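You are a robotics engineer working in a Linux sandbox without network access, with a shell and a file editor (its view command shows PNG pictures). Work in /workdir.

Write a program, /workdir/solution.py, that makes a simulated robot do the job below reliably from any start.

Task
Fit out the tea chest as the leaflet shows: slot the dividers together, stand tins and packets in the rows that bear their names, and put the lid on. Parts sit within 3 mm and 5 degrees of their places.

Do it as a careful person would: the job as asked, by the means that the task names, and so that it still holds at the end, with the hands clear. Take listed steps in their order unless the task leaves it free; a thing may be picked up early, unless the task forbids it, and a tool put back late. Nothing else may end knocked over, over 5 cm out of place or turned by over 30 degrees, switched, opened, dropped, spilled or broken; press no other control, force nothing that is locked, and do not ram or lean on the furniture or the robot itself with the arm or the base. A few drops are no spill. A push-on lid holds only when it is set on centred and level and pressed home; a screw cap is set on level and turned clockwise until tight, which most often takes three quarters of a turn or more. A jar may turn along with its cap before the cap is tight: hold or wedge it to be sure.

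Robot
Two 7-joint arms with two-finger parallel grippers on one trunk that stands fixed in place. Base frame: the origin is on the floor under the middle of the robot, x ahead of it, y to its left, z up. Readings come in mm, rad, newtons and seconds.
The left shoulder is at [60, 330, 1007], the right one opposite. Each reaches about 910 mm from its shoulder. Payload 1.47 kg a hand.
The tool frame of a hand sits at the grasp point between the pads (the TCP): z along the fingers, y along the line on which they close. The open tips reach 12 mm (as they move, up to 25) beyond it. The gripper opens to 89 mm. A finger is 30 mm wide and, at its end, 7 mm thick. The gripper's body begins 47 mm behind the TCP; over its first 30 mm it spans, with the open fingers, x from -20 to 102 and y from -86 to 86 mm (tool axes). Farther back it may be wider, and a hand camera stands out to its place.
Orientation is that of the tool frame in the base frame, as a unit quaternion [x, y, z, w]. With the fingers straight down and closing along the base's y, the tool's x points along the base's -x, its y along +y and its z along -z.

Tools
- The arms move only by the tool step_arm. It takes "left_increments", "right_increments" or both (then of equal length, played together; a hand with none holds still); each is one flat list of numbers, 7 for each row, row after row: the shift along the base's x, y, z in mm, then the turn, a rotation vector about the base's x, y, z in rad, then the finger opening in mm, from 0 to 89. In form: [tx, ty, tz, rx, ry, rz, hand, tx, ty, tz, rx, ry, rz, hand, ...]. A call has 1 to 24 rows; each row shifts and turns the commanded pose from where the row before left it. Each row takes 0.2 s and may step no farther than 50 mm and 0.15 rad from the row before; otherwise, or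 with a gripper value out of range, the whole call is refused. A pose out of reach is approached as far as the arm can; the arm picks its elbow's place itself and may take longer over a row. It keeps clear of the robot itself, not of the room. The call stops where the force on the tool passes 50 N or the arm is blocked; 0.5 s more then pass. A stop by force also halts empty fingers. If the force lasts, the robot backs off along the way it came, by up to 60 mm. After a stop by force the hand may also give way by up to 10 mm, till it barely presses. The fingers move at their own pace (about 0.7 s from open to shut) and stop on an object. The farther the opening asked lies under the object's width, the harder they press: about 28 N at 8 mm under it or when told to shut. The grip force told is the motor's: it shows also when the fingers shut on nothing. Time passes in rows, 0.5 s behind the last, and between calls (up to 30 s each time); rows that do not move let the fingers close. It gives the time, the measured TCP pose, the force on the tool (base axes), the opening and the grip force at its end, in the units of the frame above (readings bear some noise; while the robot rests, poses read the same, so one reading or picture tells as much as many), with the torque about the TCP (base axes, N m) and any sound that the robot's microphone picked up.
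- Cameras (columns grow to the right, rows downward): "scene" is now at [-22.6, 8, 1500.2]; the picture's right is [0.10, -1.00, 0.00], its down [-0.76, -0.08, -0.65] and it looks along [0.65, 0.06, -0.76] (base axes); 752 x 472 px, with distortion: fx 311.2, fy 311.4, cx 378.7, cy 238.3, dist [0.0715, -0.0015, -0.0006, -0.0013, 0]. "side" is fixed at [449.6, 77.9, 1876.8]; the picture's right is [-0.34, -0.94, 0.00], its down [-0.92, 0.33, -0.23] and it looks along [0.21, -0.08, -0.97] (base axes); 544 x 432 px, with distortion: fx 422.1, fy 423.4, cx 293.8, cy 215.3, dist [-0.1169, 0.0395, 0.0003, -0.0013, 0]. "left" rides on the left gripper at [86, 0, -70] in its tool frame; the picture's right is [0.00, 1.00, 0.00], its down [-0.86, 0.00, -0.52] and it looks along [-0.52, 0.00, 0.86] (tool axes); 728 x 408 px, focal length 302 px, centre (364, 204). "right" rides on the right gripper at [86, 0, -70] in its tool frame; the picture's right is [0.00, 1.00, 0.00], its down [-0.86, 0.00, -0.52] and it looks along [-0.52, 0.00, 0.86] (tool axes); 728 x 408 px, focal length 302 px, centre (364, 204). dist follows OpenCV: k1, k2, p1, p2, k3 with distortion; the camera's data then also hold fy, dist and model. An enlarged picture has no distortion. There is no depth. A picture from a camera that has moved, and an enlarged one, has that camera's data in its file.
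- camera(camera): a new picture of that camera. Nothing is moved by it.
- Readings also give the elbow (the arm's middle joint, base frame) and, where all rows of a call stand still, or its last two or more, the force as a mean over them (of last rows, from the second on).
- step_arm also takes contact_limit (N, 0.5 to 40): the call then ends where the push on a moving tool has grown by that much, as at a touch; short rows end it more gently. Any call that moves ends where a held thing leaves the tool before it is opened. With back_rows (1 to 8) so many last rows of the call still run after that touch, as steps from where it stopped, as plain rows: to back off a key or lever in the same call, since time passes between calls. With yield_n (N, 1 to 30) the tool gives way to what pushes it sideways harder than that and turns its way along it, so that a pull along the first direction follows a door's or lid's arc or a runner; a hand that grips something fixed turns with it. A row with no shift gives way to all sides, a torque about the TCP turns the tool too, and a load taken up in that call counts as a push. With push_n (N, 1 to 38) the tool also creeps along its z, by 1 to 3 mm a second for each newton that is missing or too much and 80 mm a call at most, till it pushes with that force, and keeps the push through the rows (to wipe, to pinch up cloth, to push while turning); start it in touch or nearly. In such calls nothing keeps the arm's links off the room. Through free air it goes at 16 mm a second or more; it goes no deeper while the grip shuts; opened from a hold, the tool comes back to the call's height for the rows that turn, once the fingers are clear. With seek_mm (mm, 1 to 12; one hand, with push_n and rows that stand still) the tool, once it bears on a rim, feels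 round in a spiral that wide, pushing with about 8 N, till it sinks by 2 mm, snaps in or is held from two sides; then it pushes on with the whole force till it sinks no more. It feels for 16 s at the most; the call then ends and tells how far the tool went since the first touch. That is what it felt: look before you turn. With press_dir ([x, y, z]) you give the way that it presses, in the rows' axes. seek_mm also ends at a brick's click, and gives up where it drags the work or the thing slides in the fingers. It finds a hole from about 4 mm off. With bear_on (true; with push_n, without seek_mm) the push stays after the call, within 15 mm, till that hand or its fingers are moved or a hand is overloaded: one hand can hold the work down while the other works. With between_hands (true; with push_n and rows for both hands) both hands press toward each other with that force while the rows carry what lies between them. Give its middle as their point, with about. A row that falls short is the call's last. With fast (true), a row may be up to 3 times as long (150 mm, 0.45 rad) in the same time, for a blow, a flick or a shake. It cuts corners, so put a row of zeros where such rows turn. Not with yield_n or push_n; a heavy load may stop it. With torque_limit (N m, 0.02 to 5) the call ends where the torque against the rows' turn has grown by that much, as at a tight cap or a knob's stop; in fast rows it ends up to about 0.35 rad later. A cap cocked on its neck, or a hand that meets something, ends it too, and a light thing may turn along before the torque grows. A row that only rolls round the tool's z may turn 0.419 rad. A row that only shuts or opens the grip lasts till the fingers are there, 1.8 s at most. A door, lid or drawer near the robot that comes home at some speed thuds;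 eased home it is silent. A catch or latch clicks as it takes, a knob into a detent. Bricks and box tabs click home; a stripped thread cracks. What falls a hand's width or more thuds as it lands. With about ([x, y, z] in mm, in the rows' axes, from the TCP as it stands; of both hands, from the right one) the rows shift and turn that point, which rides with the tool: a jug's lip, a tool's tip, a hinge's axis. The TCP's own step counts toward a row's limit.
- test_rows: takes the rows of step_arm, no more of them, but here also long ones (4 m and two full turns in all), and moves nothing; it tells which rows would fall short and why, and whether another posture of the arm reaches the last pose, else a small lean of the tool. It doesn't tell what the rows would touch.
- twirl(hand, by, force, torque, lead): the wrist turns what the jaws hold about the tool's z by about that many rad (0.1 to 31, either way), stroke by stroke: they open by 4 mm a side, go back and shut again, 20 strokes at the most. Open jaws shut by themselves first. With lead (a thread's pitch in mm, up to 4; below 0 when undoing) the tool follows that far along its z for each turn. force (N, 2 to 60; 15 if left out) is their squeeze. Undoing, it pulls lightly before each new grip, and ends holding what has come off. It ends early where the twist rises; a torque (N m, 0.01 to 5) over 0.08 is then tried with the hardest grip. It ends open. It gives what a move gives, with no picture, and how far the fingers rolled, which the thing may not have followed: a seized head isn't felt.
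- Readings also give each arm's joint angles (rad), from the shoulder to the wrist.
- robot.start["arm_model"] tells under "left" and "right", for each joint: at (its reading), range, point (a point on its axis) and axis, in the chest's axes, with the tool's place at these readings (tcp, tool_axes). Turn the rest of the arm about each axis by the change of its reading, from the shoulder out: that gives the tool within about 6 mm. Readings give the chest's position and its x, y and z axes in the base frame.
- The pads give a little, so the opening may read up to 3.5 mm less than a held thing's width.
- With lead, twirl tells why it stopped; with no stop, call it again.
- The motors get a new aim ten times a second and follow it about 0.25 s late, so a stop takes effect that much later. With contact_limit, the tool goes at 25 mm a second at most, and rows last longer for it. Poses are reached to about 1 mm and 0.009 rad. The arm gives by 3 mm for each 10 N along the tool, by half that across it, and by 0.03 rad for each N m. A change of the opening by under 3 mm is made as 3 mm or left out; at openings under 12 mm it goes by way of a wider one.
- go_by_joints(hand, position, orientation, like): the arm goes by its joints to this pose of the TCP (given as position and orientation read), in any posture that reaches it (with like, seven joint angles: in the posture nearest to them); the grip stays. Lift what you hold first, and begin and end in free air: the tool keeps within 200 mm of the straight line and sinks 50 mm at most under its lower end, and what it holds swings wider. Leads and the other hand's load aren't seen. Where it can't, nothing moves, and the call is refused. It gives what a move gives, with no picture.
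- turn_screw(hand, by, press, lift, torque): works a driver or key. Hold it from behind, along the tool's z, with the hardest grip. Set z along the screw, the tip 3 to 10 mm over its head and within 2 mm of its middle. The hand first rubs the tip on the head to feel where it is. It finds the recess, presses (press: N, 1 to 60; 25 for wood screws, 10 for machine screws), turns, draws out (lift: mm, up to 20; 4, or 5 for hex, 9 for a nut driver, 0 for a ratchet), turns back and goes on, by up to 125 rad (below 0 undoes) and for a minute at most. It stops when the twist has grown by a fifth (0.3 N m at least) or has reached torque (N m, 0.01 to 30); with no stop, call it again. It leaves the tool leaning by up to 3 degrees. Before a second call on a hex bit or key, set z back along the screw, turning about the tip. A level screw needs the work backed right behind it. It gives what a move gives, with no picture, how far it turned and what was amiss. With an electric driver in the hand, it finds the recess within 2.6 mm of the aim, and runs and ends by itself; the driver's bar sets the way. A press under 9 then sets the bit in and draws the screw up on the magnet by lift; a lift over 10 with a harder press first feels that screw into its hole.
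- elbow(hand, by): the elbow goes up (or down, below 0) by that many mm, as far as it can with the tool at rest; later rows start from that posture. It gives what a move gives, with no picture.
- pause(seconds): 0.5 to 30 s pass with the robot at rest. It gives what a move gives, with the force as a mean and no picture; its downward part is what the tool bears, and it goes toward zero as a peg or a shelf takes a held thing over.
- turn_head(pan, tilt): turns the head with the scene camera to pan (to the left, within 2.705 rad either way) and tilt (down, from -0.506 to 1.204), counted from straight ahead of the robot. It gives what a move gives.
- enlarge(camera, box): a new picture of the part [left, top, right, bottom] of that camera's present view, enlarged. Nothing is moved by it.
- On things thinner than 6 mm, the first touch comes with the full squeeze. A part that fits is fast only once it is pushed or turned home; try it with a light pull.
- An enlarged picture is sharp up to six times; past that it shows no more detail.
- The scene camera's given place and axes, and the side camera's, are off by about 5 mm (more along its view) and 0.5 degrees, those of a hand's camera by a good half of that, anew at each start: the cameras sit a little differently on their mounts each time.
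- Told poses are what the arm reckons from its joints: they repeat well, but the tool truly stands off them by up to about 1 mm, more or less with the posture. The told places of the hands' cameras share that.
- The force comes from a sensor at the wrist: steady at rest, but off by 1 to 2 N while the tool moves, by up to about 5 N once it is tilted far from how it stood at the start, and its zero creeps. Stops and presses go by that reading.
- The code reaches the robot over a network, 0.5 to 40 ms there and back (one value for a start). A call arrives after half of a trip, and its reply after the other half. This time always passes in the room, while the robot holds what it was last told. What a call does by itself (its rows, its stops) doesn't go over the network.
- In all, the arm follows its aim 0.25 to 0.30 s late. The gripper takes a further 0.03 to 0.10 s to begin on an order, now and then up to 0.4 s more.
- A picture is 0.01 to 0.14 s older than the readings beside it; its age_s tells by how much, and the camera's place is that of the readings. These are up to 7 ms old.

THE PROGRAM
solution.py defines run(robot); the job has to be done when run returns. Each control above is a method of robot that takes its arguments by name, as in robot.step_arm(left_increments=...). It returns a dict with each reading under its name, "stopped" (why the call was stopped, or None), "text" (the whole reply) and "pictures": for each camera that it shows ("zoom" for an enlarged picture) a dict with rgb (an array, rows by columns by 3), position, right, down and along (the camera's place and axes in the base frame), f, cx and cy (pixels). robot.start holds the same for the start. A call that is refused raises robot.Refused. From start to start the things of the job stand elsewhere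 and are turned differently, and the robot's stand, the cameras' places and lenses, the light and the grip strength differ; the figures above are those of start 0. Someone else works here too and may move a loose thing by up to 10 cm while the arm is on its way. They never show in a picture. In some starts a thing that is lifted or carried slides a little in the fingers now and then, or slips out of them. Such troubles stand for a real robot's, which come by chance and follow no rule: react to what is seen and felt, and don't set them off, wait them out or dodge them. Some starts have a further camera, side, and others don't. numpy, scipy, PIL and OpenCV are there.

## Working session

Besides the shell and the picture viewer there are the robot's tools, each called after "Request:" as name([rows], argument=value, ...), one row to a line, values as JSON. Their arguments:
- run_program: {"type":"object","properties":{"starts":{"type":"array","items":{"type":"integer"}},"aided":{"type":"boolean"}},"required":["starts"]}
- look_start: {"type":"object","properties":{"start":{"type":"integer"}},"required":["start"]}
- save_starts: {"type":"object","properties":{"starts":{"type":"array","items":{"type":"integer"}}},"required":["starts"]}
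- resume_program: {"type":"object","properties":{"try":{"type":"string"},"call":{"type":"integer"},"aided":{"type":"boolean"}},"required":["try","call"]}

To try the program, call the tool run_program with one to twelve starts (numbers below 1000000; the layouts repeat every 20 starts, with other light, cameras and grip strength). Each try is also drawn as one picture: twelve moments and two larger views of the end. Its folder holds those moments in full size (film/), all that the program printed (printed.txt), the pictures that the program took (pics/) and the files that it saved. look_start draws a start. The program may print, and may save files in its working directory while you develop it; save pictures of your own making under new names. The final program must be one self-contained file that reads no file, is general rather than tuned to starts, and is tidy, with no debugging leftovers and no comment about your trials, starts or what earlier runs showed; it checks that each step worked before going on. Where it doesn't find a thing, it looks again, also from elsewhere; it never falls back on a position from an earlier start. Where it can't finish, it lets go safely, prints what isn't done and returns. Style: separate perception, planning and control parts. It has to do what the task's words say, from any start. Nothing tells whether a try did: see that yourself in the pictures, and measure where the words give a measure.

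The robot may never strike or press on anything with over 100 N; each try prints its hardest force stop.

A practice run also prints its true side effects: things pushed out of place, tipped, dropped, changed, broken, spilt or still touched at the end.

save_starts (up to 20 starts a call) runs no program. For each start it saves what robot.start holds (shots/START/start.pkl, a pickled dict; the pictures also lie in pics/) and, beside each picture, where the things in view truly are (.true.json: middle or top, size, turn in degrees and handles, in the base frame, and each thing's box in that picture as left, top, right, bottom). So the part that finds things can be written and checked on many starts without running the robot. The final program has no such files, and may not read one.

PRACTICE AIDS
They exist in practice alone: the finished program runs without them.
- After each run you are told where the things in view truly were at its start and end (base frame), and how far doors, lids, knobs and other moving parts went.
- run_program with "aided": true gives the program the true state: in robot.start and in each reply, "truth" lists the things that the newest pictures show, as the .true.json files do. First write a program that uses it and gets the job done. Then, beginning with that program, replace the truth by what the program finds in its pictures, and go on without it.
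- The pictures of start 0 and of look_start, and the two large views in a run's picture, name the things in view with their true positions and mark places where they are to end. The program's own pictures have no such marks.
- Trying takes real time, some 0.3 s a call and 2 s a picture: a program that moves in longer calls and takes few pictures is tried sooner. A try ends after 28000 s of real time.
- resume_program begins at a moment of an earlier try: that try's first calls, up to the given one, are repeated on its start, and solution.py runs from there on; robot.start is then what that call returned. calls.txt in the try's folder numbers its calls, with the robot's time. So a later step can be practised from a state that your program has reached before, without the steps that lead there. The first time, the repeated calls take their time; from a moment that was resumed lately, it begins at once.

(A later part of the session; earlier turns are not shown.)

Request:
run_program(starts=[200,201,202,203,204,205,206,207,208,209])

```text
start 200: the program ran to its end; ended at 1000 s after 620 calls; force stops 0; side effects: none; picture: runs/036_start200/film.png
truly, at the start (base frame, mm): milk tin middle [769.0, -160.0, 752.0], turned -90.0 degrees; milk tin middle [684.0, -312.0, 752.0], turned -90.0 degrees; milk tin middle [599.0, -160.0, 752.0], turned -90.0 degrees; cocoa tin middle [769.0, -236.0, 754.0], turned -90.0 degrees; cocoa tin middle [684.0, -388.0, 754.0], turned -90.0 degrees; cocoa tin middle [599.0, -236.0, 754.0], turned -90.0 degrees; tea packet middle [769.0, -312.0, 753.0], turned -90.0 degrees; tea packet middle [684.0, -160.0, 753.0], turned -90.0 degrees; tea packet middle [599.0, -312.0, 753.0], turned -90.0 degrees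; sugar packet middle [769.0, -388.0, 753.0], turned -90.0 degrees; sugar packet middle [684.0, -236.0, 753.0], turned -90.0 degrees; sugar packet middle [599.0, -388.0, 753.0], turned -90.0 degrees; long divider middle [819.0, 40.0, 742.0], turned -90.0 degrees; long divider middle [859.0, 40.0, 742.0], turned -90.0 degrees; short divider middle [558.0, 345.0, 742.0], turned -90.0 degrees; short divider middle [594.0, 345.0, 742.0], turned -90.0 degrees
truly, at the end (base frame, mm): milk tin middle [670.0, 139.0, 760.0], turned -91.0 degrees; milk tin middle [604.0, 139.0, 760.0], turned -90.0 degrees; milk tin middle [736.0, 139.0, 760.0], turned -91.0 degrees; cocoa tin middle [736.0, 74.0, 762.0], turned -89.0 degrees; cocoa tin middle [670.0, 73.0, 762.0], turned -90.0 degrees; cocoa tin middle [604.0, 73.0, 762.0], turned -92.0 degrees; tea packet middle [604.0, 6.0, 761.0], turned -90.0 degrees; tea packet middle [736.0, 7.0, 761.0], turned -91.0 degrees; tea packet middle [672.0, 9.0, 761.0], turned -90.0 degrees; sugar packet middle [603.0, -59.0, 761.0], turned -90.0 degrees; sugar packet middle [736.0, -59.0, 761.0], turned -91.0 degrees; sugar packet middle [670.0, -57.0, 761.0], turned -90.0 degrees; long divider middle [637.0, 39.0, 750.0], turned -90.0 degrees; long divider middle [703.0, 39.0, 750.0], turned -90.0 degrees; short divider middle [670.0, 40.0, 750.0], turned 180.0 degrees; short divider middle [670.0, -27.0, 750.0], turned -180.0 degrees
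Looking again: the fingers missed the cocoa tin.
Looking again: the fingers missed the sugar packet.
The tea chest is fitted out.

start 201: the program ran to its end; ended at 873 s after 523 calls; force stops 0; side effects: none; picture: runs/036_start201/film.png
truly, at the start (base frame, mm): milk tin middle [769.0, -160.0, 752.0], turned -90.0 degrees; milk tin middle [684.0, -312.0, 752.0], turned -90.0 degrees; milk tin middle [599.0, -160.0, 752.0], turned -90.0 degrees; cocoa tin middle [769.0, -236.0, 754.0], turned -90.0 degrees; cocoa tin middle [684.0, -388.0, 754.0], turned -90.0 degrees; cocoa tin middle [599.0, -236.0, 754.0], turned -90.0 degrees; tea packet middle [769.0, -312.0, 753.0], turned -90.0 degrees; tea packet middle [684.0, -160.0, 753.0], turned -90.0 degrees; tea packet middle [599.0, -312.0, 753.0], turned -90.0 degrees; sugar packet middle [769.0, -388.0, 753.0], turned -90.0 degrees; sugar packet middle [684.0, -236.0, 753.0], turned -90.0 degrees; sugar packet middle [599.0, -388.0, 753.0], turned -90.0 degrees; long divider middle [819.0, 40.0, 742.0], turned -90.0 degrees; long divider middle [859.0, 40.0, 742.0], turned -90.0 degrees; short divider middle [558.0, 345.0, 742.0], turned -90.0 degrees; short divider middle [594.0, 345.0, 742.0], turned -90.0 degrees
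truly, at the end (base frame, mm): milk tin middle [671.0, 139.0, 760.0], turned -89.0 degrees; milk tin middle [603.0, 139.0, 760.0], turned -90.0 degrees; milk tin middle [736.0, 139.0, 760.0], turned -91.0 degrees; cocoa tin middle [736.0, 73.0, 762.0], turned -91.0 degrees; cocoa tin middle [603.0, 73.0, 762.0], turned -91.0 degrees; cocoa tin middle [670.0, 73.0, 762.0], turned -90.0 degrees; tea packet middle [603.0, 7.0, 761.0], turned -90.0 degrees; tea packet middle [735.0, 7.0, 761.0], turned -90.0 degrees; tea packet middle [669.0, 7.0, 761.0], turned -90.0 degrees; sugar packet middle [603.0, -59.0, 761.0], turned -90.0 degrees; sugar packet middle [735.0, -59.0, 761.0], turned -90.0 degrees; sugar packet middle [669.0, -59.0, 761.0], turned -90.0 degrees; long divider middle [636.0, 40.0, 750.0], turned -90.0 degrees; long divider middle [702.0, 40.0, 750.0], turned -90.0 degrees; short divider middle [670.0, 40.0, 750.0], turned -180.0 degrees; short divider middle [670.0, -27.0, 750.0], turned -180.0 degrees
Looking again: the milk tin slipped out of the fingers.
The tea chest is fitted out.

start 202: the program ran to its end; ended at 998 s after 594 calls; force stops 0; side effects: none; picture: runs/036_start202/film.png
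truly, at the start (base frame, mm): milk tin middle [769.0, -160.0, 752.0], turned -90.0 degrees; milk tin middle [684.0, -312.0, 752.0], turned -90.0 degrees; milk tin middle [599.0, -160.0, 752.0], turned -90.0 degrees; cocoa tin middle [769.0, -236.0, 754.0], turned -90.0 degrees; cocoa tin middle [684.0, -388.0, 754.0], turned -90.0 degrees; cocoa tin middle [599.0, -236.0, 754.0], turned -90.0 degrees; tea packet middle [769.0, -312.0, 753.0], turned -90.0 degrees; tea packet middle [684.0, -160.0, 753.0], turned -90.0 degrees; tea packet middle [599.0, -312.0, 753.0], turned -90.0 degrees; sugar packet middle [769.0, -388.0, 753.0], turned -90.0 degrees; sugar packet middle [684.0, -236.0, 753.0], turned -90.0 degrees; sugar packet middle [599.0, -388.0, 753.0], turned -90.0 degrees; long divider middle [819.0, 40.0, 742.0], turned -90.0 degrees; long divider middle [859.0, 40.0, 742.0], turned -90.0 degrees; short divider middle [558.0, 345.0, 742.0], turned -90.0 degrees; short divider middle [594.0, 345.0, 742.0], turned -90.0 degrees
truly, at the end (base frame, mm): milk tin middle [604.0, 139.0, 760.0], turned -89.0 degrees; milk tin middle [670.0, 139.0, 760.0], turned -89.0 degrees; milk tin middle [736.0, 138.0, 760.0], turned -90.0 degrees; cocoa tin middle [736.0, 72.0, 762.0], turned -91.0 degrees; cocoa tin middle [604.0, 73.0, 762.0], turned -90.0 degrees; cocoa tin middle [669.0, 72.0, 762.0], turned -90.0 degrees; tea packet middle [604.0, 7.0, 761.0], turned -90.0 degrees; tea packet middle [736.0, 7.0, 761.0], turned -90.0 degrees; tea packet middle [669.0, 7.0, 761.0], turned -90.0 degrees; sugar packet middle [604.0, -59.0, 761.0], turned -90.0 degrees; sugar packet middle [736.0, -59.0, 761.0], turned -89.0 degrees; sugar packet middle [670.0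, -59.0, 761.0], turned -90.0 degrees; long divider middle [637.0, 39.0, 750.0], turned -90.0 degrees; long divider middle [703.0, 39.0, 750.0], turned -90.0 degrees; short divider middle [670.0, 39.0, 750.0], turned 180.0 degrees; short divider middle [670.0, -27.0, 750.0], turned 180.0 degrees
Looking again: the milk tin slipped out of the fingers.
Looking again: the tea packet slipped out of the fingers.
The tea chest is fitted out.

start 203: the program ran to its end; ended at 796 s after 500 calls; force stops 0; side effects: none; picture: runs/036_start203/film.png
truly, at the start (base frame, mm): milk tin middle [769.0, -160.0, 752.0], turned -90.0 degrees; milk tin middle [684.0, -312.0, 752.0], turned -90.0 degrees; milk tin middle [599.0, -160.0, 752.0], turned -90.0 degrees; cocoa tin middle [769.0, -236.0, 754.0], turned -90.0 degrees; cocoa tin middle [684.0, -388.0, 754.0], turned -90.0 degrees; cocoa tin middle [599.0, -236.0, 754.0], turned -90.0 degrees; tea packet middle [769.0, -312.0, 753.0], turned -90.0 degrees; tea packet middle [684.0, -160.0, 753.0], turned -90.0 degrees; tea packet middle [599.0, -312.0, 753.0], turned -90.0 degrees; sugar packet middle [769.0, -388.0, 753.0], turned -90.0 degrees; sugar packet middle [684.0, -236.0, 753.0], turned -90.0 degrees; sugar packet middle [599.0, -388.0, 753.0], turned -90.0 degrees; long divider middle [819.0, 40.0, 742.0], turned -90.0 degrees; long divider middle [859.0, 40.0, 742.0], turned -90.0 degrees; short divider middle [558.0, 345.0, 742.0], turned -90.0 degrees; short divider middle [594.0, 345.0, 742.0], turned -90.0 degrees
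truly, at the end (base frame, mm): milk tin middle [670.0, 140.0, 760.0], turned -90.0 degrees; milk tin middle [604.0, 139.0, 760.0], turned -90.0 degrees; milk tin middle [736.0, 139.0, 760.0], turned -90.0 degrees; cocoa tin middle [736.0, 73.0, 762.0], turned -89.0 degrees; cocoa tin middle [604.0, 73.0, 762.0], turned -90.0 degrees; cocoa tin middle [670.0, 73.0, 762.0], turned -89.0 degrees; tea packet middle [604.0, 7.0, 761.0], turned -90.0 degrees; tea packet middle [736.0, 7.0, 761.0], turned -90.0 degrees; tea packet middle [670.0, 7.0, 761.0], turned -90.0 degrees; sugar packet middle [604.0, -59.0, 761.0], turned -90.0 degrees; sugar packet middle [735.0, -59.0, 761.0], turned -90.0 degrees; sugar packet middle [670.0, -60.0, 761.0], turned -90.0 degrees; long divider middle [637.0, 39.0, 750.0], turned -90.0 degrees; long divider middle [703.0, 39.0, 750.0], turned -90.0 degrees; short divider middle [670.0, 39.0, 750.0], turned -180.0 degrees; short divider middle [670.0, -26.0, 750.0], turned 180.0 degrees
The tea chest is fitted out.

start 204: the program ran to its end; ended at 822 s after 509 calls; force stops 0; side effects: none; picture: runs/036_start204/film.png
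truly, at the start (base frame, mm): milk tin middle [769.0, -160.0, 752.0], turned -90.0 degrees; milk tin middle [684.0, -312.0, 752.0], turned -90.0 degrees; milk tin middle [599.0, -160.0, 752.0], turned -90.0 degrees; cocoa tin middle [769.0, -236.0, 754.0], turned -90.0 degrees; cocoa tin middle [684.0, -388.0, 754.0], turned -90.0 degrees; cocoa tin middle [599.0, -236.0, 754.0], turned -90.0 degrees; tea packet middle [769.0, -312.0, 753.0], turned -90.0 degrees; tea packet middle [684.0, -160.0, 753.0], turned -90.0 degrees; tea packet middle [599.0, -312.0, 753.0], turned -90.0 degrees; sugar packet middle [769.0, -388.0, 753.0], turned -90.0 degrees; sugar packet middle [684.0, -236.0, 753.0], turned -90.0 degrees; sugar packet middle [599.0, -388.0, 753.0], turned -90.0 degrees; long divider middle [819.0, 40.0, 742.0], turned -90.0 degrees; long divider middle [859.0, 40.0, 742.0], turned -90.0 degrees; short divider middle [558.0, 345.0, 742.0], turned -90.0 degrees; short divider middle [594.0, 345.0, 742.0], turned -90.0 degrees
truly, at the end (base frame, mm): milk tin middle [670.0, 138.0, 760.0], turned -90.0 degrees; milk tin middle [604.0, 138.0, 760.0], turned -90.0 degrees; milk tin middle [737.0, 138.0, 760.0], turned -90.0 degrees; cocoa tin middle [736.0, 72.0, 762.0], turned -91.0 degrees; cocoa tin middle [603.0, 72.0, 762.0], turned -90.0 degrees; cocoa tin middle [670.0, 73.0, 762.0], turned -91.0 degrees; tea packet middle [604.0, 6.0, 761.0], turned -90.0 degrees; tea packet middle [736.0, 5.0, 761.0], turned -90.0 degrees; tea packet middle [670.0, 7.0, 761.0], turned -90.0 degrees; sugar packet middle [603.0, -59.0, 761.0], turned -90.0 degrees; sugar packet middle [736.0, -59.0, 761.0], turned -90.0 degrees; sugar packet middle [670.0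, -59.0, 761.0], turned -90.0 degrees; long divider middle [637.0, 39.0, 750.0], turned -90.0 degrees; long divider middle [703.0, 39.0, 750.0], turned -90.0 degrees; short divider middle [670.0, 39.0, 750.0], turned -180.0 degrees; short divider middle [670.0, -27.0, 750.0], turned -180.0 degrees
The tea chest is fitted out.

start 205: the program ran to its end; ended at 811 s after 506 calls; force stops 0; side effects: none; picture: runs/036_start205/film.png
truly, at the start (base frame, mm): milk tin middle [769.0, -160.0, 752.0], turned -90.0 degrees; milk tin middle [684.0, -312.0, 752.0], turned -90.0 degrees; milk tin middle [599.0, -160.0, 752.0], turned -90.0 degrees; cocoa tin middle [769.0, -236.0, 754.0], turned -90.0 degrees; cocoa tin middle [684.0, -388.0, 754.0], turned -90.0 degrees; cocoa tin middle [599.0, -236.0, 754.0], turned -90.0 degrees; tea packet middle [769.0, -312.0, 753.0], turned -90.0 degrees; tea packet middle [684.0, -160.0, 753.0], turned -90.0 degrees; tea packet middle [599.0, -312.0, 753.0], turned -90.0 degrees; sugar packet middle [769.0, -388.0, 753.0], turned -90.0 degrees; sugar packet middle [684.0, -236.0, 753.0], turned -90.0 degrees; sugar packet middle [599.0, -388.0, 753.0], turned -90.0 degrees; long divider middle [819.0, 40.0, 742.0], turned -90.0 degrees; long divider middle [859.0, 40.0, 742.0], turned -90.0 degrees; short divider middle [558.0, 345.0, 742.0], turned -90.0 degrees; short divider middle [594.0, 345.0, 742.0], turned -90.0 degrees
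truly, at the end (base frame, mm): milk tin middle [670.0, 138.0, 760.0], turned -90.0 degrees; milk tin middle [604.0, 139.0, 760.0], turned -90.0 degrees; milk tin middle [736.0, 138.0, 760.0], turned -90.0 degrees; cocoa tin middle [736.0, 71.0, 762.0], turned -90.0 degrees; cocoa tin middle [604.0, 73.0, 762.0], turned -90.0 degrees; cocoa tin middle [671.0, 73.0, 762.0], turned -90.0 degrees; tea packet middle [604.0, 7.0, 761.0], turned -90.0 degrees; tea packet middle [736.0, 6.0, 761.0], turned -90.0 degrees; tea packet middle [670.0, 7.0, 761.0], turned -90.0 degrees; sugar packet middle [604.0, -60.0, 761.0], turned -90.0 degrees; sugar packet middle [736.0, -59.0, 761.0], turned -90.0 degrees; sugar packet middle [670.0, -59.0, 761.0], turned -90.0 degrees; long divider middle [637.0, 39.0, 750.0], turned -90.0 degrees; long divider middle [703.0, 40.0, 750.0], turned -90.0 degrees; short divider middle [670.0, 40.0, 750.0], turned -180.0 degrees; short divider middle [670.0, -27.0, 750.0], turned 180.0 degrees
The tea chest is fitted out.

start 206: the program ran to its end; ended at 820 s after 511 calls; force stops 0; side effects: none; picture: runs/036_start206/film.png
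truly, at the start (base frame, mm): milk tin middle [769.0, -160.0, 752.0], turned -90.0 degrees; milk tin middle [684.0, -312.0, 752.0], turned -90.0 degrees; milk tin middle [599.0, -160.0, 752.0], turned -90.0 degrees; cocoa tin middle [769.0, -236.0, 754.0], turned -90.0 degrees; cocoa tin middle [684.0, -388.0, 754.0], turned -90.0 degrees; cocoa tin middle [599.0, -236.0, 754.0], turned -90.0 degrees; tea packet middle [769.0, -312.0, 753.0], turned -90.0 degrees; tea packet middle [684.0, -160.0, 753.0], turned -90.0 degrees; tea packet middle [599.0, -312.0, 753.0], turned -90.0 degrees; sugar packet middle [769.0, -388.0, 753.0], turned -90.0 degrees; sugar packet middle [684.0, -236.0, 753.0], turned -90.0 degrees; sugar packet middle [599.0, -388.0, 753.0], turned -90.0 degrees; long divider middle [819.0, 40.0, 742.0], turned -90.0 degrees; long divider middle [859.0, 40.0, 742.0], turned -90.0 degrees; short divider middle [558.0, 345.0, 742.0], turned -90.0 degrees; short divider middle [594.0, 345.0, 742.0], turned -90.0 degrees
truly, at the end (base frame, mm): milk tin middle [671.0, 139.0, 760.0], turned -90.0 degrees; milk tin middle [604.0, 139.0, 760.0], turned -90.0 degrees; milk tin middle [736.0, 138.0, 760.0], turned -91.0 degrees; cocoa tin middle [736.0, 72.0, 762.0], turned -90.0 degrees; cocoa tin middle [604.0, 73.0, 762.0], turned -90.0 degrees; cocoa tin middle [670.0, 73.0, 762.0], turned -91.0 degrees; tea packet middle [604.0, 6.0, 761.0], turned -90.0 degrees; tea packet middle [736.0, 7.0, 761.0], turned -90.0 degrees; tea packet middle [670.0, 7.0, 761.0], turned -90.0 degrees; sugar packet middle [603.0, -60.0, 761.0], turned -90.0 degrees; sugar packet middle [736.0, -60.0, 761.0], turned -90.0 degrees; sugar packet middle [670.0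, -59.0, 761.0], turned -90.0 degrees; long divider middle [637.0, 40.0, 750.0], turned -90.0 degrees; long divider middle [703.0, 40.0, 750.0], turned -90.0 degrees; short divider middle [670.0, 39.0, 750.0], turned -180.0 degrees; short divider middle [670.0, -27.0, 750.0], turned 180.0 degrees
The tea chest is fitted out.

start 207: the program ran to its end; ended at 856 s after 512 calls; force stops 0; side effects: none; picture: runs/036_start207/film.png
truly, at the start (base frame, mm): milk tin middle [769.0, -160.0, 752.0], turned -90.0 degrees; milk tin middle [684.0, -312.0, 752.0], turned -90.0 degrees; milk tin middle [599.0, -160.0, 752.0], turned -90.0 degrees; cocoa tin middle [769.0, -236.0, 754.0], turned -90.0 degrees; cocoa tin middle [684.0, -388.0, 754.0], turned -90.0 degrees; cocoa tin middle [599.0, -236.0, 754.0], turned -90.0 degrees; tea packet middle [769.0, -312.0, 753.0], turned -90.0 degrees; tea packet middle [684.0, -160.0, 753.0], turned -90.0 degrees; tea packet middle [599.0, -312.0, 753.0], turned -90.0 degrees; sugar packet middle [769.0, -388.0, 753.0], turned -90.0 degrees; sugar packet middle [684.0, -236.0, 753.0], turned -90.0 degrees; sugar packet middle [599.0, -388.0, 753.0], turned -90.0 degrees; long divider middle [819.0, 40.0, 742.0], turned -90.0 degrees; long divider middle [859.0, 40.0, 742.0], turned -90.0 degrees; short divider middle [558.0, 345.0, 742.0], turned -90.0 degrees; short divider middle [594.0, 345.0, 742.0], turned -90.0 degrees
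truly, at the end (base frame, mm): milk tin middle [605.0, 139.0, 760.0], turned -89.0 degrees; milk tin middle [670.0, 138.0, 760.0], turned -90.0 degrees; milk tin middle [736.0, 137.0, 760.0], turned -90.0 degrees; cocoa tin middle [736.0, 72.0, 762.0], turned -90.0 degrees; cocoa tin middle [604.0, 72.0, 762.0], turned -90.0 degrees; cocoa tin middle [671.0, 72.0, 762.0], turned -91.0 degrees; tea packet middle [605.0, 7.0, 761.0], turned -90.0 degrees; tea packet middle [736.0, 6.0, 761.0], turned -91.0 degrees; tea packet middle [670.0, 7.0, 761.0], turned -90.0 degrees; sugar packet middle [603.0, -59.0, 761.0], turned -90.0 degrees; sugar packet middle [736.0, -60.0, 761.0], turned -90.0 degrees; sugar packet middle [670.0, -60.0, 761.0], turned -90.0 degrees; long divider middle [637.0, 39.0, 750.0], turned -90.0 degrees; long divider middle [703.0, 39.0, 750.0], turned -90.0 degrees; short divider middle [670.0, 39.0, 750.0], turned 180.0 degrees; short divider middle [670.0, -27.0, 750.0], turned -180.0 degrees
Looking again: the milk tin is not where it was.
The tea chest is fitted out.

start 208: the program ran to its end; ended at 959 s after 558 calls; force stops 0; side effects: none; picture: runs/036_start208/film.png
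truly, at the start (base frame, mm): milk tin middle [769.0, -160.0, 752.0], turned -90.0 degrees; milk tin middle [684.0, -312.0, 752.0], turned -90.0 degrees; milk tin middle [599.0, -160.0, 752.0], turned -90.0 degrees; cocoa tin middle [769.0, -236.0, 754.0], turned -90.0 degrees; cocoa tin middle [684.0, -388.0, 754.0], turned -90.0 degrees; cocoa tin middle [599.0, -236.0, 754.0], turned -90.0 degrees; tea packet middle [769.0, -312.0, 753.0], turned -90.0 degrees; tea packet middle [684.0, -160.0, 753.0], turned -90.0 degrees; tea packet middle [599.0, -312.0, 753.0], turned -90.0 degrees; sugar packet middle [769.0, -388.0, 753.0], turned -90.0 degrees; sugar packet middle [684.0, -236.0, 753.0], turned -90.0 degrees; sugar packet middle [599.0, -388.0, 753.0], turned -90.0 degrees; long divider middle [819.0, 40.0, 742.0], turned -90.0 degrees; long divider middle [859.0, 40.0, 742.0], turned -90.0 degrees; short divider middle [558.0, 345.0, 742.0], turned -90.0 degrees; short divider middle [594.0, 345.0, 742.0], turned -90.0 degrees
truly, at the end (base frame, mm): milk tin middle [670.0, 139.0, 760.0], turned -90.0 degrees; milk tin middle [604.0, 139.0, 760.0], turned -90.0 degrees; milk tin middle [736.0, 138.0, 760.0], turned -90.0 degrees; cocoa tin middle [736.0, 72.0, 762.0], turned -91.0 degrees; cocoa tin middle [604.0, 73.0, 762.0], turned -90.0 degrees; cocoa tin middle [670.0, 73.0, 762.0], turned -90.0 degrees; tea packet middle [604.0, 7.0, 761.0], turned -91.0 degrees; tea packet middle [734.0, 6.0, 761.0], turned -90.0 degrees; tea packet middle [670.0, 6.0, 761.0], turned -90.0 degrees; sugar packet middle [603.0, -60.0, 761.0], turned -90.0 degrees; sugar packet middle [735.0, -59.0, 761.0], turned -90.0 degrees; sugar packet middle [670.0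, -59.0, 761.0], turned -90.0 degrees; long divider middle [637.0, 40.0, 750.0], turned -90.0 degrees; long divider middle [703.0, 40.0, 750.0], turned -90.0 degrees; short divider middle [670.0, 39.0, 750.0], turned -180.0 degrees; short divider middle [670.0, -26.0, 750.0], turned 180.0 degrees
Looking again: something is in the way of the tea packet.
Looking again: the right arm fell short.
Looking again: the tea packet slipped out of the fingers.
Looking again: the sugar packet slipped out of the fingers.
The tea chest is fitted out.

start 209: the program ran to its end; ended at 815 s after 499 calls; force stops 0; side effects: none; picture: runs/036_start209/film.png
truly, at the start (base frame, mm): milk tin middle [769.0, -160.0, 752.0], turned -90.0 degrees; milk tin middle [684.0, -312.0, 752.0], turned -90.0 degrees; milk tin middle [599.0, -160.0, 752.0], turned -90.0 degrees; cocoa tin middle [769.0, -236.0, 754.0], turned -90.0 degrees; cocoa tin middle [684.0, -388.0, 754.0], turned -90.0 degrees; cocoa tin middle [599.0, -236.0, 754.0], turned -90.0 degrees; tea packet middle [769.0, -312.0, 753.0], turned -90.0 degrees; tea packet middle [684.0, -160.0, 753.0], turned -90.0 degrees; tea packet middle [599.0, -312.0, 753.0], turned -90.0 degrees; sugar packet middle [769.0, -388.0, 753.0], turned -90.0 degrees; sugar packet middle [684.0, -236.0, 753.0], turned -90.0 degrees; sugar packet middle [599.0, -388.0, 753.0], turned -90.0 degrees; long divider middle [819.0, 40.0, 742.0], turned -90.0 degrees; long divider middle [859.0, 40.0, 742.0], turned -90.0 degrees; short divider middle [558.0, 345.0, 742.0], turned -90.0 degrees; short divider middle [594.0, 345.0, 742.0], turned -90.0 degrees
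truly, at the end (base frame, mm): milk tin middle [671.0, 139.0, 760.0], turned -90.0 degrees; milk tin middle [603.0, 139.0, 760.0], turned -91.0 degrees; milk tin middle [734.0, 139.0, 760.0], turned -91.0 degrees; cocoa tin middle [736.0, 73.0, 762.0], turned -90.0 degrees; cocoa tin middle [603.0, 73.0, 762.0], turned -90.0 degrees; cocoa tin middle [670.0, 72.0, 762.0], turned -90.0 degrees; tea packet middle [603.0, 7.0, 761.0], turned -90.0 degrees; tea packet middle [735.0, 6.0, 761.0], turned -90.0 degrees; tea packet middle [669.0, 7.0, 761.0], turned -90.0 degrees; sugar packet middle [603.0, -60.0, 761.0], turned -90.0 degrees; sugar packet middle [735.0, -60.0, 761.0], turned -90.0 degrees; sugar packet middle [669.0, -60.0, 761.0], turned -90.0 degrees; long divider middle [636.0, 39.0, 750.0], turned -90.0 degrees; long divider middle [702.0, 39.0, 750.0], turned -90.0 degrees; short divider middle [669.0, 40.0, 750.0], turned 180.0 degrees; short divider middle [669.0, -27.0, 750.0], turned -180.0 degrees
The tea chest is fitted out.
```

```bash
cd /workdir && ls runs/036_start200 runs/036_start200/film; ls runs/036_start200/pics | wc -l; ls runs/036_start200/pics | tail -40 | tr '\n' ' '; cat runs/036_start200/printed.txt
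```

```text
runs/036_start200:
calls.txt
film
film.png
pics
printed.txt
solution.py

runs/036_start200/film:
00_0s.png
01_34s.png
02_80s.png
03_118s.png
04_167s.png
05_213s.png
06_303s.png
07_379s.png
08_529s.png
09_738s.png
10_825s.png
11_1000s.png
266
605_right.json 605_right.png 607_zoom.json 607_zoom.png 608_zoom.json 608_zoom.png 611_right.json 611_right.png 618_right.json 618_right.png 626_right.json 626_right.png 629_zoom.json 629_zoom.png 630_zoom.json 630_zoom.png 631_zoom.json 631_zoom.png 633_left.json 633_left.png 635_left.json 635_left.png 643_left.json 643_left.png 644_zoom.json 644_zoom.png 645_zoom.json 645_zoom.png 647_left.json 647_left.png 648_zoom.json 648_zoom.png 649_zoom.json 649_zoom.png 665_left.json 665_left.png 666_zoom.json 666_zoom.png 667_zoom.json 667_zoom.png Looking again: the fingers missed the cocoa tin.
Looking again: the fingers missed the sugar packet.
The tea chest is fitted out.
```

View /workdir/runs/036_start200/film.png

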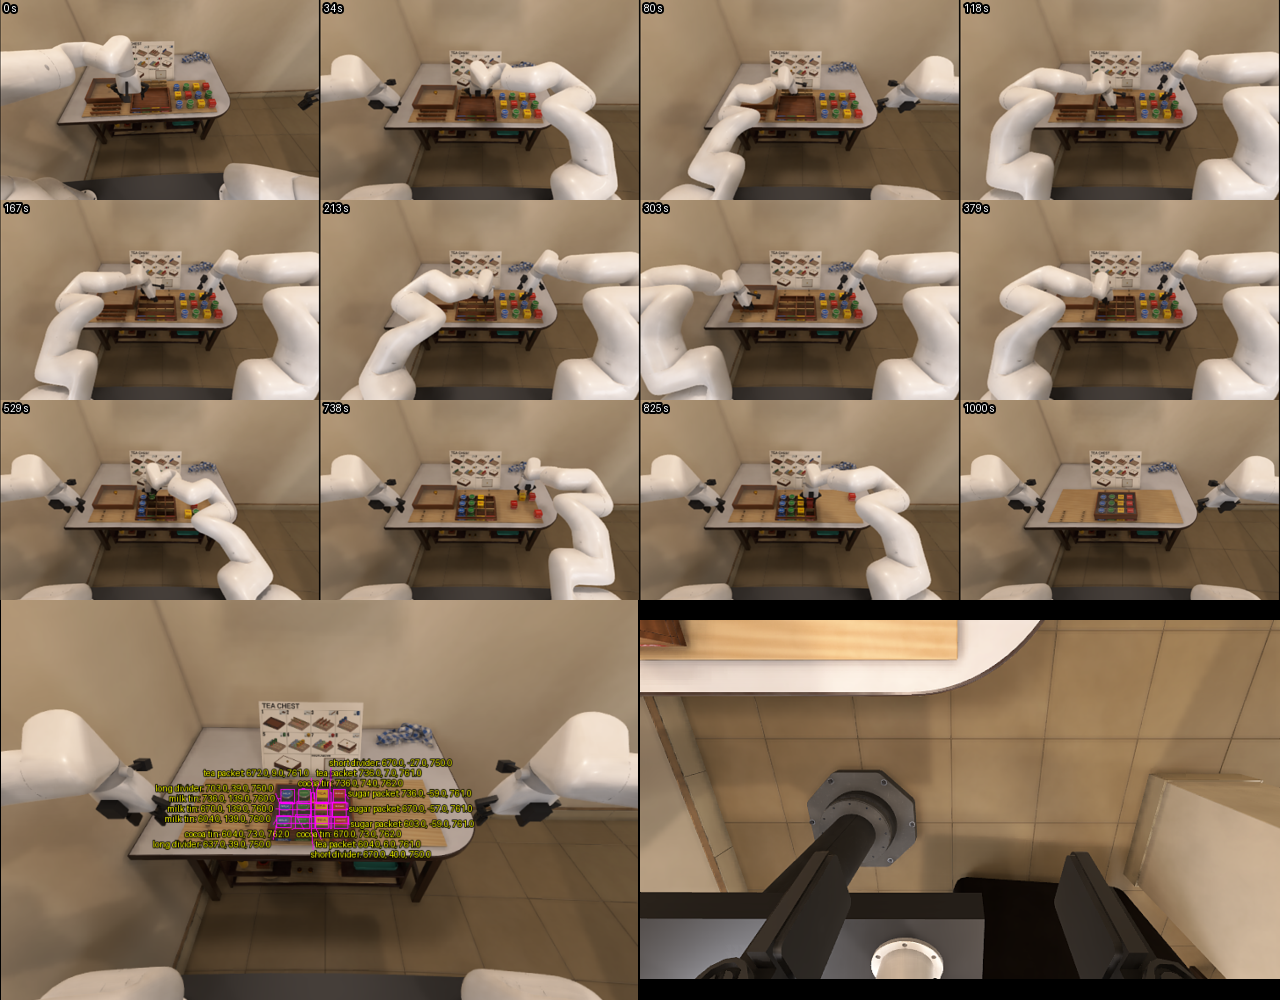

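```bash
cd /workdir && ./mk
```

```text
2506 solution.py
```

Request:
run_program(starts=[200,208], aided=true)

```text
start 200: the program ran to its end; ended at 862 s after 535 calls; force stops 0; side effects: none; picture: runs/037_start200/film.png
truly, at the start (base frame, mm): milk tin middle [769.0, -160.0, 752.0], turned -90.0 degrees; milk tin middle [684.0, -312.0, 752.0], turned -90.0 degrees; milk tin middle [599.0, -160.0, 752.0], turned -90.0 degrees; cocoa tin middle [769.0, -236.0, 754.0], turned -90.0 degrees; cocoa tin middle [684.0, -388.0, 754.0], turned -90.0 degrees; cocoa tin middle [599.0, -236.0, 754.0], turned -90.0 degrees; tea packet middle [769.0, -312.0, 753.0], turned -90.0 degrees; tea packet middle [684.0, -160.0, 753.0], turned -90.0 degrees; tea packet middle [599.0, -312.0, 753.0], turned -90.0 degrees; sugar packet middle [769.0, -388.0, 753.0], turned -90.0 degrees; sugar packet middle [684.0, -236.0, 753.0], turned -90.0 degrees; sugar packet middle [599.0, -388.0, 753.0], turned -90.0 degrees; long divider middle [819.0, 40.0, 742.0], turned -90.0 degrees; long divider middle [859.0, 40.0, 742.0], turned -90.0 degrees; short divider middle [558.0, 345.0, 742.0], turned -90.0 degrees; short divider middle [594.0, 345.0, 742.0], turned -90.0 degrees
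truly, at the end (base frame, mm): milk tin middle [670.0, 138.0, 760.0], turned -89.0 degrees; milk tin middle [604.0, 138.0, 760.0], turned -90.0 degrees; milk tin middle [736.0, 139.0, 760.0], turned -90.0 degrees; cocoa tin middle [737.0, 73.0, 762.0], turned -90.0 degrees; cocoa tin middle [603.0, 72.0, 762.0], turned -90.0 degrees; cocoa tin middle [670.0, 72.0, 762.0], turned -90.0 degrees; tea packet middle [604.0, 7.0, 761.0], turned -90.0 degrees; tea packet middle [736.0, 6.0, 761.0], turned -90.0 degrees; tea packet middle [670.0, 7.0, 761.0], turned -90.0 degrees; sugar packet middle [604.0, -59.0, 761.0], turned -90.0 degrees; sugar packet middle [736.0, -60.0, 761.0], turned -90.0 degrees; sugar packet middle [669.0, -59.0, 761.0], turned -90.0 degrees; long divider middle [637.0, 40.0, 750.0], turned -90.0 degrees; long divider middle [703.0, 39.0, 750.0], turned -90.0 degrees; short divider middle [670.0, 39.0, 750.0], turned 180.0 degrees; short divider middle [669.0, -26.0, 750.0], turned 179.0 degrees
Looking again: the cocoa tin is not where it was.
The tea chest is fitted out.
calls 536 pics 110 cpu 102 sim 862.1

start 208: the program ran to its end; ended at 791 s after 495 calls; force stops 0; side effects: none; picture: runs/037_start208/film.png
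truly, at the start (base frame, mm): milk tin middle [769.0, -160.0, 752.0], turned -90.0 degrees; milk tin middle [684.0, -312.0, 752.0], turned -90.0 degrees; milk tin middle [599.0, -160.0, 752.0], turned -90.0 degrees; cocoa tin middle [769.0, -236.0, 754.0], turned -90.0 degrees; cocoa tin middle [684.0, -388.0, 754.0], turned -90.0 degrees; cocoa tin middle [599.0, -236.0, 754.0], turned -90.0 degrees; tea packet middle [769.0, -312.0, 753.0], turned -90.0 degrees; tea packet middle [684.0, -160.0, 753.0], turned -90.0 degrees; tea packet middle [599.0, -312.0, 753.0], turned -90.0 degrees; sugar packet middle [769.0, -388.0, 753.0], turned -90.0 degrees; sugar packet middle [684.0, -236.0, 753.0], turned -90.0 degrees; sugar packet middle [599.0, -388.0, 753.0], turned -90.0 degrees; long divider middle [819.0, 40.0, 742.0], turned -90.0 degrees; long divider middle [859.0, 40.0, 742.0], turned -90.0 degrees; short divider middle [558.0, 345.0, 742.0], turned -90.0 degrees; short divider middle [594.0, 345.0, 742.0], turned -90.0 degrees
truly, at the end (base frame, mm): milk tin middle [670.0, 139.0, 760.0], turned -89.0 degrees; milk tin middle [604.0, 139.0, 760.0], turned -89.0 degrees; milk tin middle [736.0, 138.0, 760.0], turned -90.0 degrees; cocoa tin middle [737.0, 73.0, 762.0], turned -90.0 degrees; cocoa tin middle [604.0, 73.0, 762.0], turned -89.0 degrees; cocoa tin middle [671.0, 73.0, 762.0], turned -90.0 degrees; tea packet middle [605.0, 7.0, 761.0], turned -90.0 degrees; tea packet middle [736.0, 6.0, 761.0], turned -90.0 degrees; tea packet middle [670.0, 7.0, 761.0], turned -90.0 degrees; sugar packet middle [604.0, -60.0, 761.0], turned -90.0 degrees; sugar packet middle [736.0, -59.0, 761.0], turned -90.0 degrees; sugar packet middle [671.0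, -59.0, 761.0], turned -90.0 degrees; long divider middle [637.0, 40.0, 750.0], turned -90.0 degrees; long divider middle [703.0, 40.0, 750.0], turned -90.0 degrees; short divider middle [670.0, 39.0, 750.0], turned -180.0 degrees; short divider middle [670.0, -27.0, 750.0], turned -180.0 degrees
The tea chest is fitted out.
calls 496 pics 94 cpu 77 sim 790.9
```

```bash
cd /workdir && awk '$1>=380' runs/036_start200/calls.txt | awk '{printf "%s:%s:%s ", $1,int($2),substr($4,1,4)} END{print ""}' | fold -w 200; ls runs/036_start200/pics/*.png | xargs -n1 basename | tail -75 | tr '\n' ' '; head -c 600 runs/036_start200/pics/605_right.json
```

```text
380:533:step 381:533:step 382:535:step 383:536:step 384:537:step 385:537:came 386:541:step 387:541:came 388:542:step 389:544:step 390:544:step 391:546:step 392:548:go_b 393:548:enla 394:548:enla 395:5
48:enla 396:554:go_b 397:554:came 398:557:go_b 399:557:came 400:559:go_b 401:561:go_b 402:561:came 403:563:go_b 404:563:came 405:565:go_b 406:566:enla 407:566:enla 408:599:step 409:599:came 410:601:st
ep 411:603:step 412:604:step 413:605:step 414:625:step 415:625:came 416:626:step 417:628:step 418:630:step 419:631:step 420:632:step 421:632:came 422:636:step 423:636:came 424:641:step 425:641:came 42
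6:644:step 427:644:came 428:645:step 429:647:step 430:647:step 431:648:step 432:650:step 433:663:step 434:663:came 435:665:step 436:666:step 437:667:step 438:669:step 439:670:step 440:671:step 441:671
:came 442:675:step 443:675:came 444:677:step 445:677:came 446:679:step 447:679:step 448:681:step 449:682:step 450:693:step 451:693:came 452:694:step 453:696:step 454:697:step 455:698:step 456:700:step
 457:701:step 458:702:step 459:702:came 460:706:step 461:706:came 462:707:step 463:708:step 464:709:step 465:710:step 466:711:step 467:726:step 468:726:came 469:727:step 470:729:step 471:730:step 472:
731:step 473:732:step 474:733:came 475:736:step 476:736:came 477:737:step 478:739:step 479:740:step 480:741:step 481:742:step 482:758:step 483:758:came 484:760:step 485:762:step 486:763:step 487:764:s
tep 488:765:step 489:765:came 490:769:step 491:769:came 492:770:step 493:772:step 494:772:step 495:774:step 496:775:step 497:783:step 498:783:came 499:785:step 500:787:step 501:788:step 502:788:step 5
03:790:step 504:791:step 505:792:step 506:792:came 507:796:step 508:796:came 509:797:step 510:799:step 511:800:step 512:801:step 513:816:step 514:816:came 515:817:step 516:819:step 517:820:step 518:82
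1:step 519:823:step 520:824:step 521:825:step 522:825:came 523:827:step 524:827:came 525:829:step 526:831:step 527:832:step 528:833:step 529:834:step 530:834:came 531:835:step 532:837:step 533:838:ste
p 534:838:step 535:840:step 536:841:step 537:842:step 538:842:came 539:844:step 540:844:came 541:847:step 542:848:step 543:850:step 544:852:go_b 545:852:enla 546:852:enla 547:852:enla 548:858:go_b 549
:858:came 550:860:go_b 551:860:came 552:862:go_b 553:864:go_b 554:864:came 555:865:go_b 556:865:came 557:867:go_b 558:868:enla 559:868:enla 560:902:step 561:902:came 562:903:step 563:905:step 564:906:
step 565:907:step 566:908:step 567:925:step 568:925:came 569:926:step 570:928:step 571:929:step 572:929:step 573:931:step 574:932:step 575:933:step 576:933:came 577:935:step 578:938:go_b 579:938:enla 
580:938:enla 581:938:enla 582:945:step 583:945:came 584:947:step 585:947:came 586:948:step 587:949:step 588:951:step 589:956:step 590:958:step 591:971:step 592:971:came 593:972:enla 594:972:enla 595:9
75:step 596:975:came 597:975:enla 598:976:enla 599:977:step 600:978:step 601:979:step 602:980:step 603:981:step 604:982:step 605:983:step 606:984:step 607:985:step 608:986:step 609:987:step 610:988:st
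ep 611:989:step 612:991:step 613:992:step 614:992:came 615:992:enla 616:992:enla 617:994:step 618:996:go_b 619:997:step 620:1000:go_b 
364_left.png 371_left.png 375_right.png 383_right.png 390_right.png 393_right.png 399_right.png 408_right.png 410_right.png 418_right.png 426_right.png 428_right.png 434_zoom.png 435_zoom.png 436_zoom.png 438_left.png 441_left.png 444_right.png 446_right.png 448_zoom.png 449_zoom.png 452_right.png 458_right.png 465_right.png 467_right.png 469_right.png 471_right.png 478_right.png 486_right.png 488_right.png 490_right.png 496_right.png 505_right.png 507_right.png 514_right.png 520_right.png 522_right.png 530_right.png 536_right.png 538_right.png 546_right.png 554_right.png 556_right.png 562_right.png 571_right.png 573_right.png 579_right.png 587_right.png 589_right.png 594_zoom.png 595_zoom.png 596_zoom.png 598_left.png 600_left.png 603_right.png 605_right.png 607_zoom.png 608_zoom.png 611_right.png 618_right.png 626_right.png 629_zoom.png 630_zoom.png 631_zoom.png 633_left.png 635_left.png 643_left.png 644_zoom.png 645_zoom.png 647_left.png 648_zoom.png 649_zoom.png 665_left.png 666_zoom.png 667_zoom.png {"position": [656.2, -77.8, 1044.6], "right": [0.0042, -1.0, 0.0032], "down": [-0.9998, -0.0042, 0.0218], "along": [-0.0218, -0.0033, -0.9998], "f": 301.9, "cx": 364.0, "cy": 204.0, "age_s": 0.051}
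```

```bash
cd /workdir && cat > dev/mont.py <<'EOF'
import sys,glob,cv2,numpy as np
run,cols=sys.argv[1],int(sys.argv[2]); ims=[]
for n in sys.argv[3:]:
    f=glob.glob(f'/workdir/runs/{run}/pics/{int(n):03d}_*.png')[0]; im=cv2.resize(cv2.imread(f),(546,306)); cv2.putText(im,n,(5,22),0,.8,(0,255,255),2); ims.append(im)
while len(ims)%cols: ims.append(0*ims[0])
cv2.imwrite('/workdir/v/a.png',np.vstack([np.hstack(ims[i:i+cols]) for i in range(0,len(ims),cols)]))
EOF
python3 dev/mont.py 036_start200 3 465 467 469 471 486 496 505 520 536 554 571 573 579 587 626
```

```text
(no output)
```

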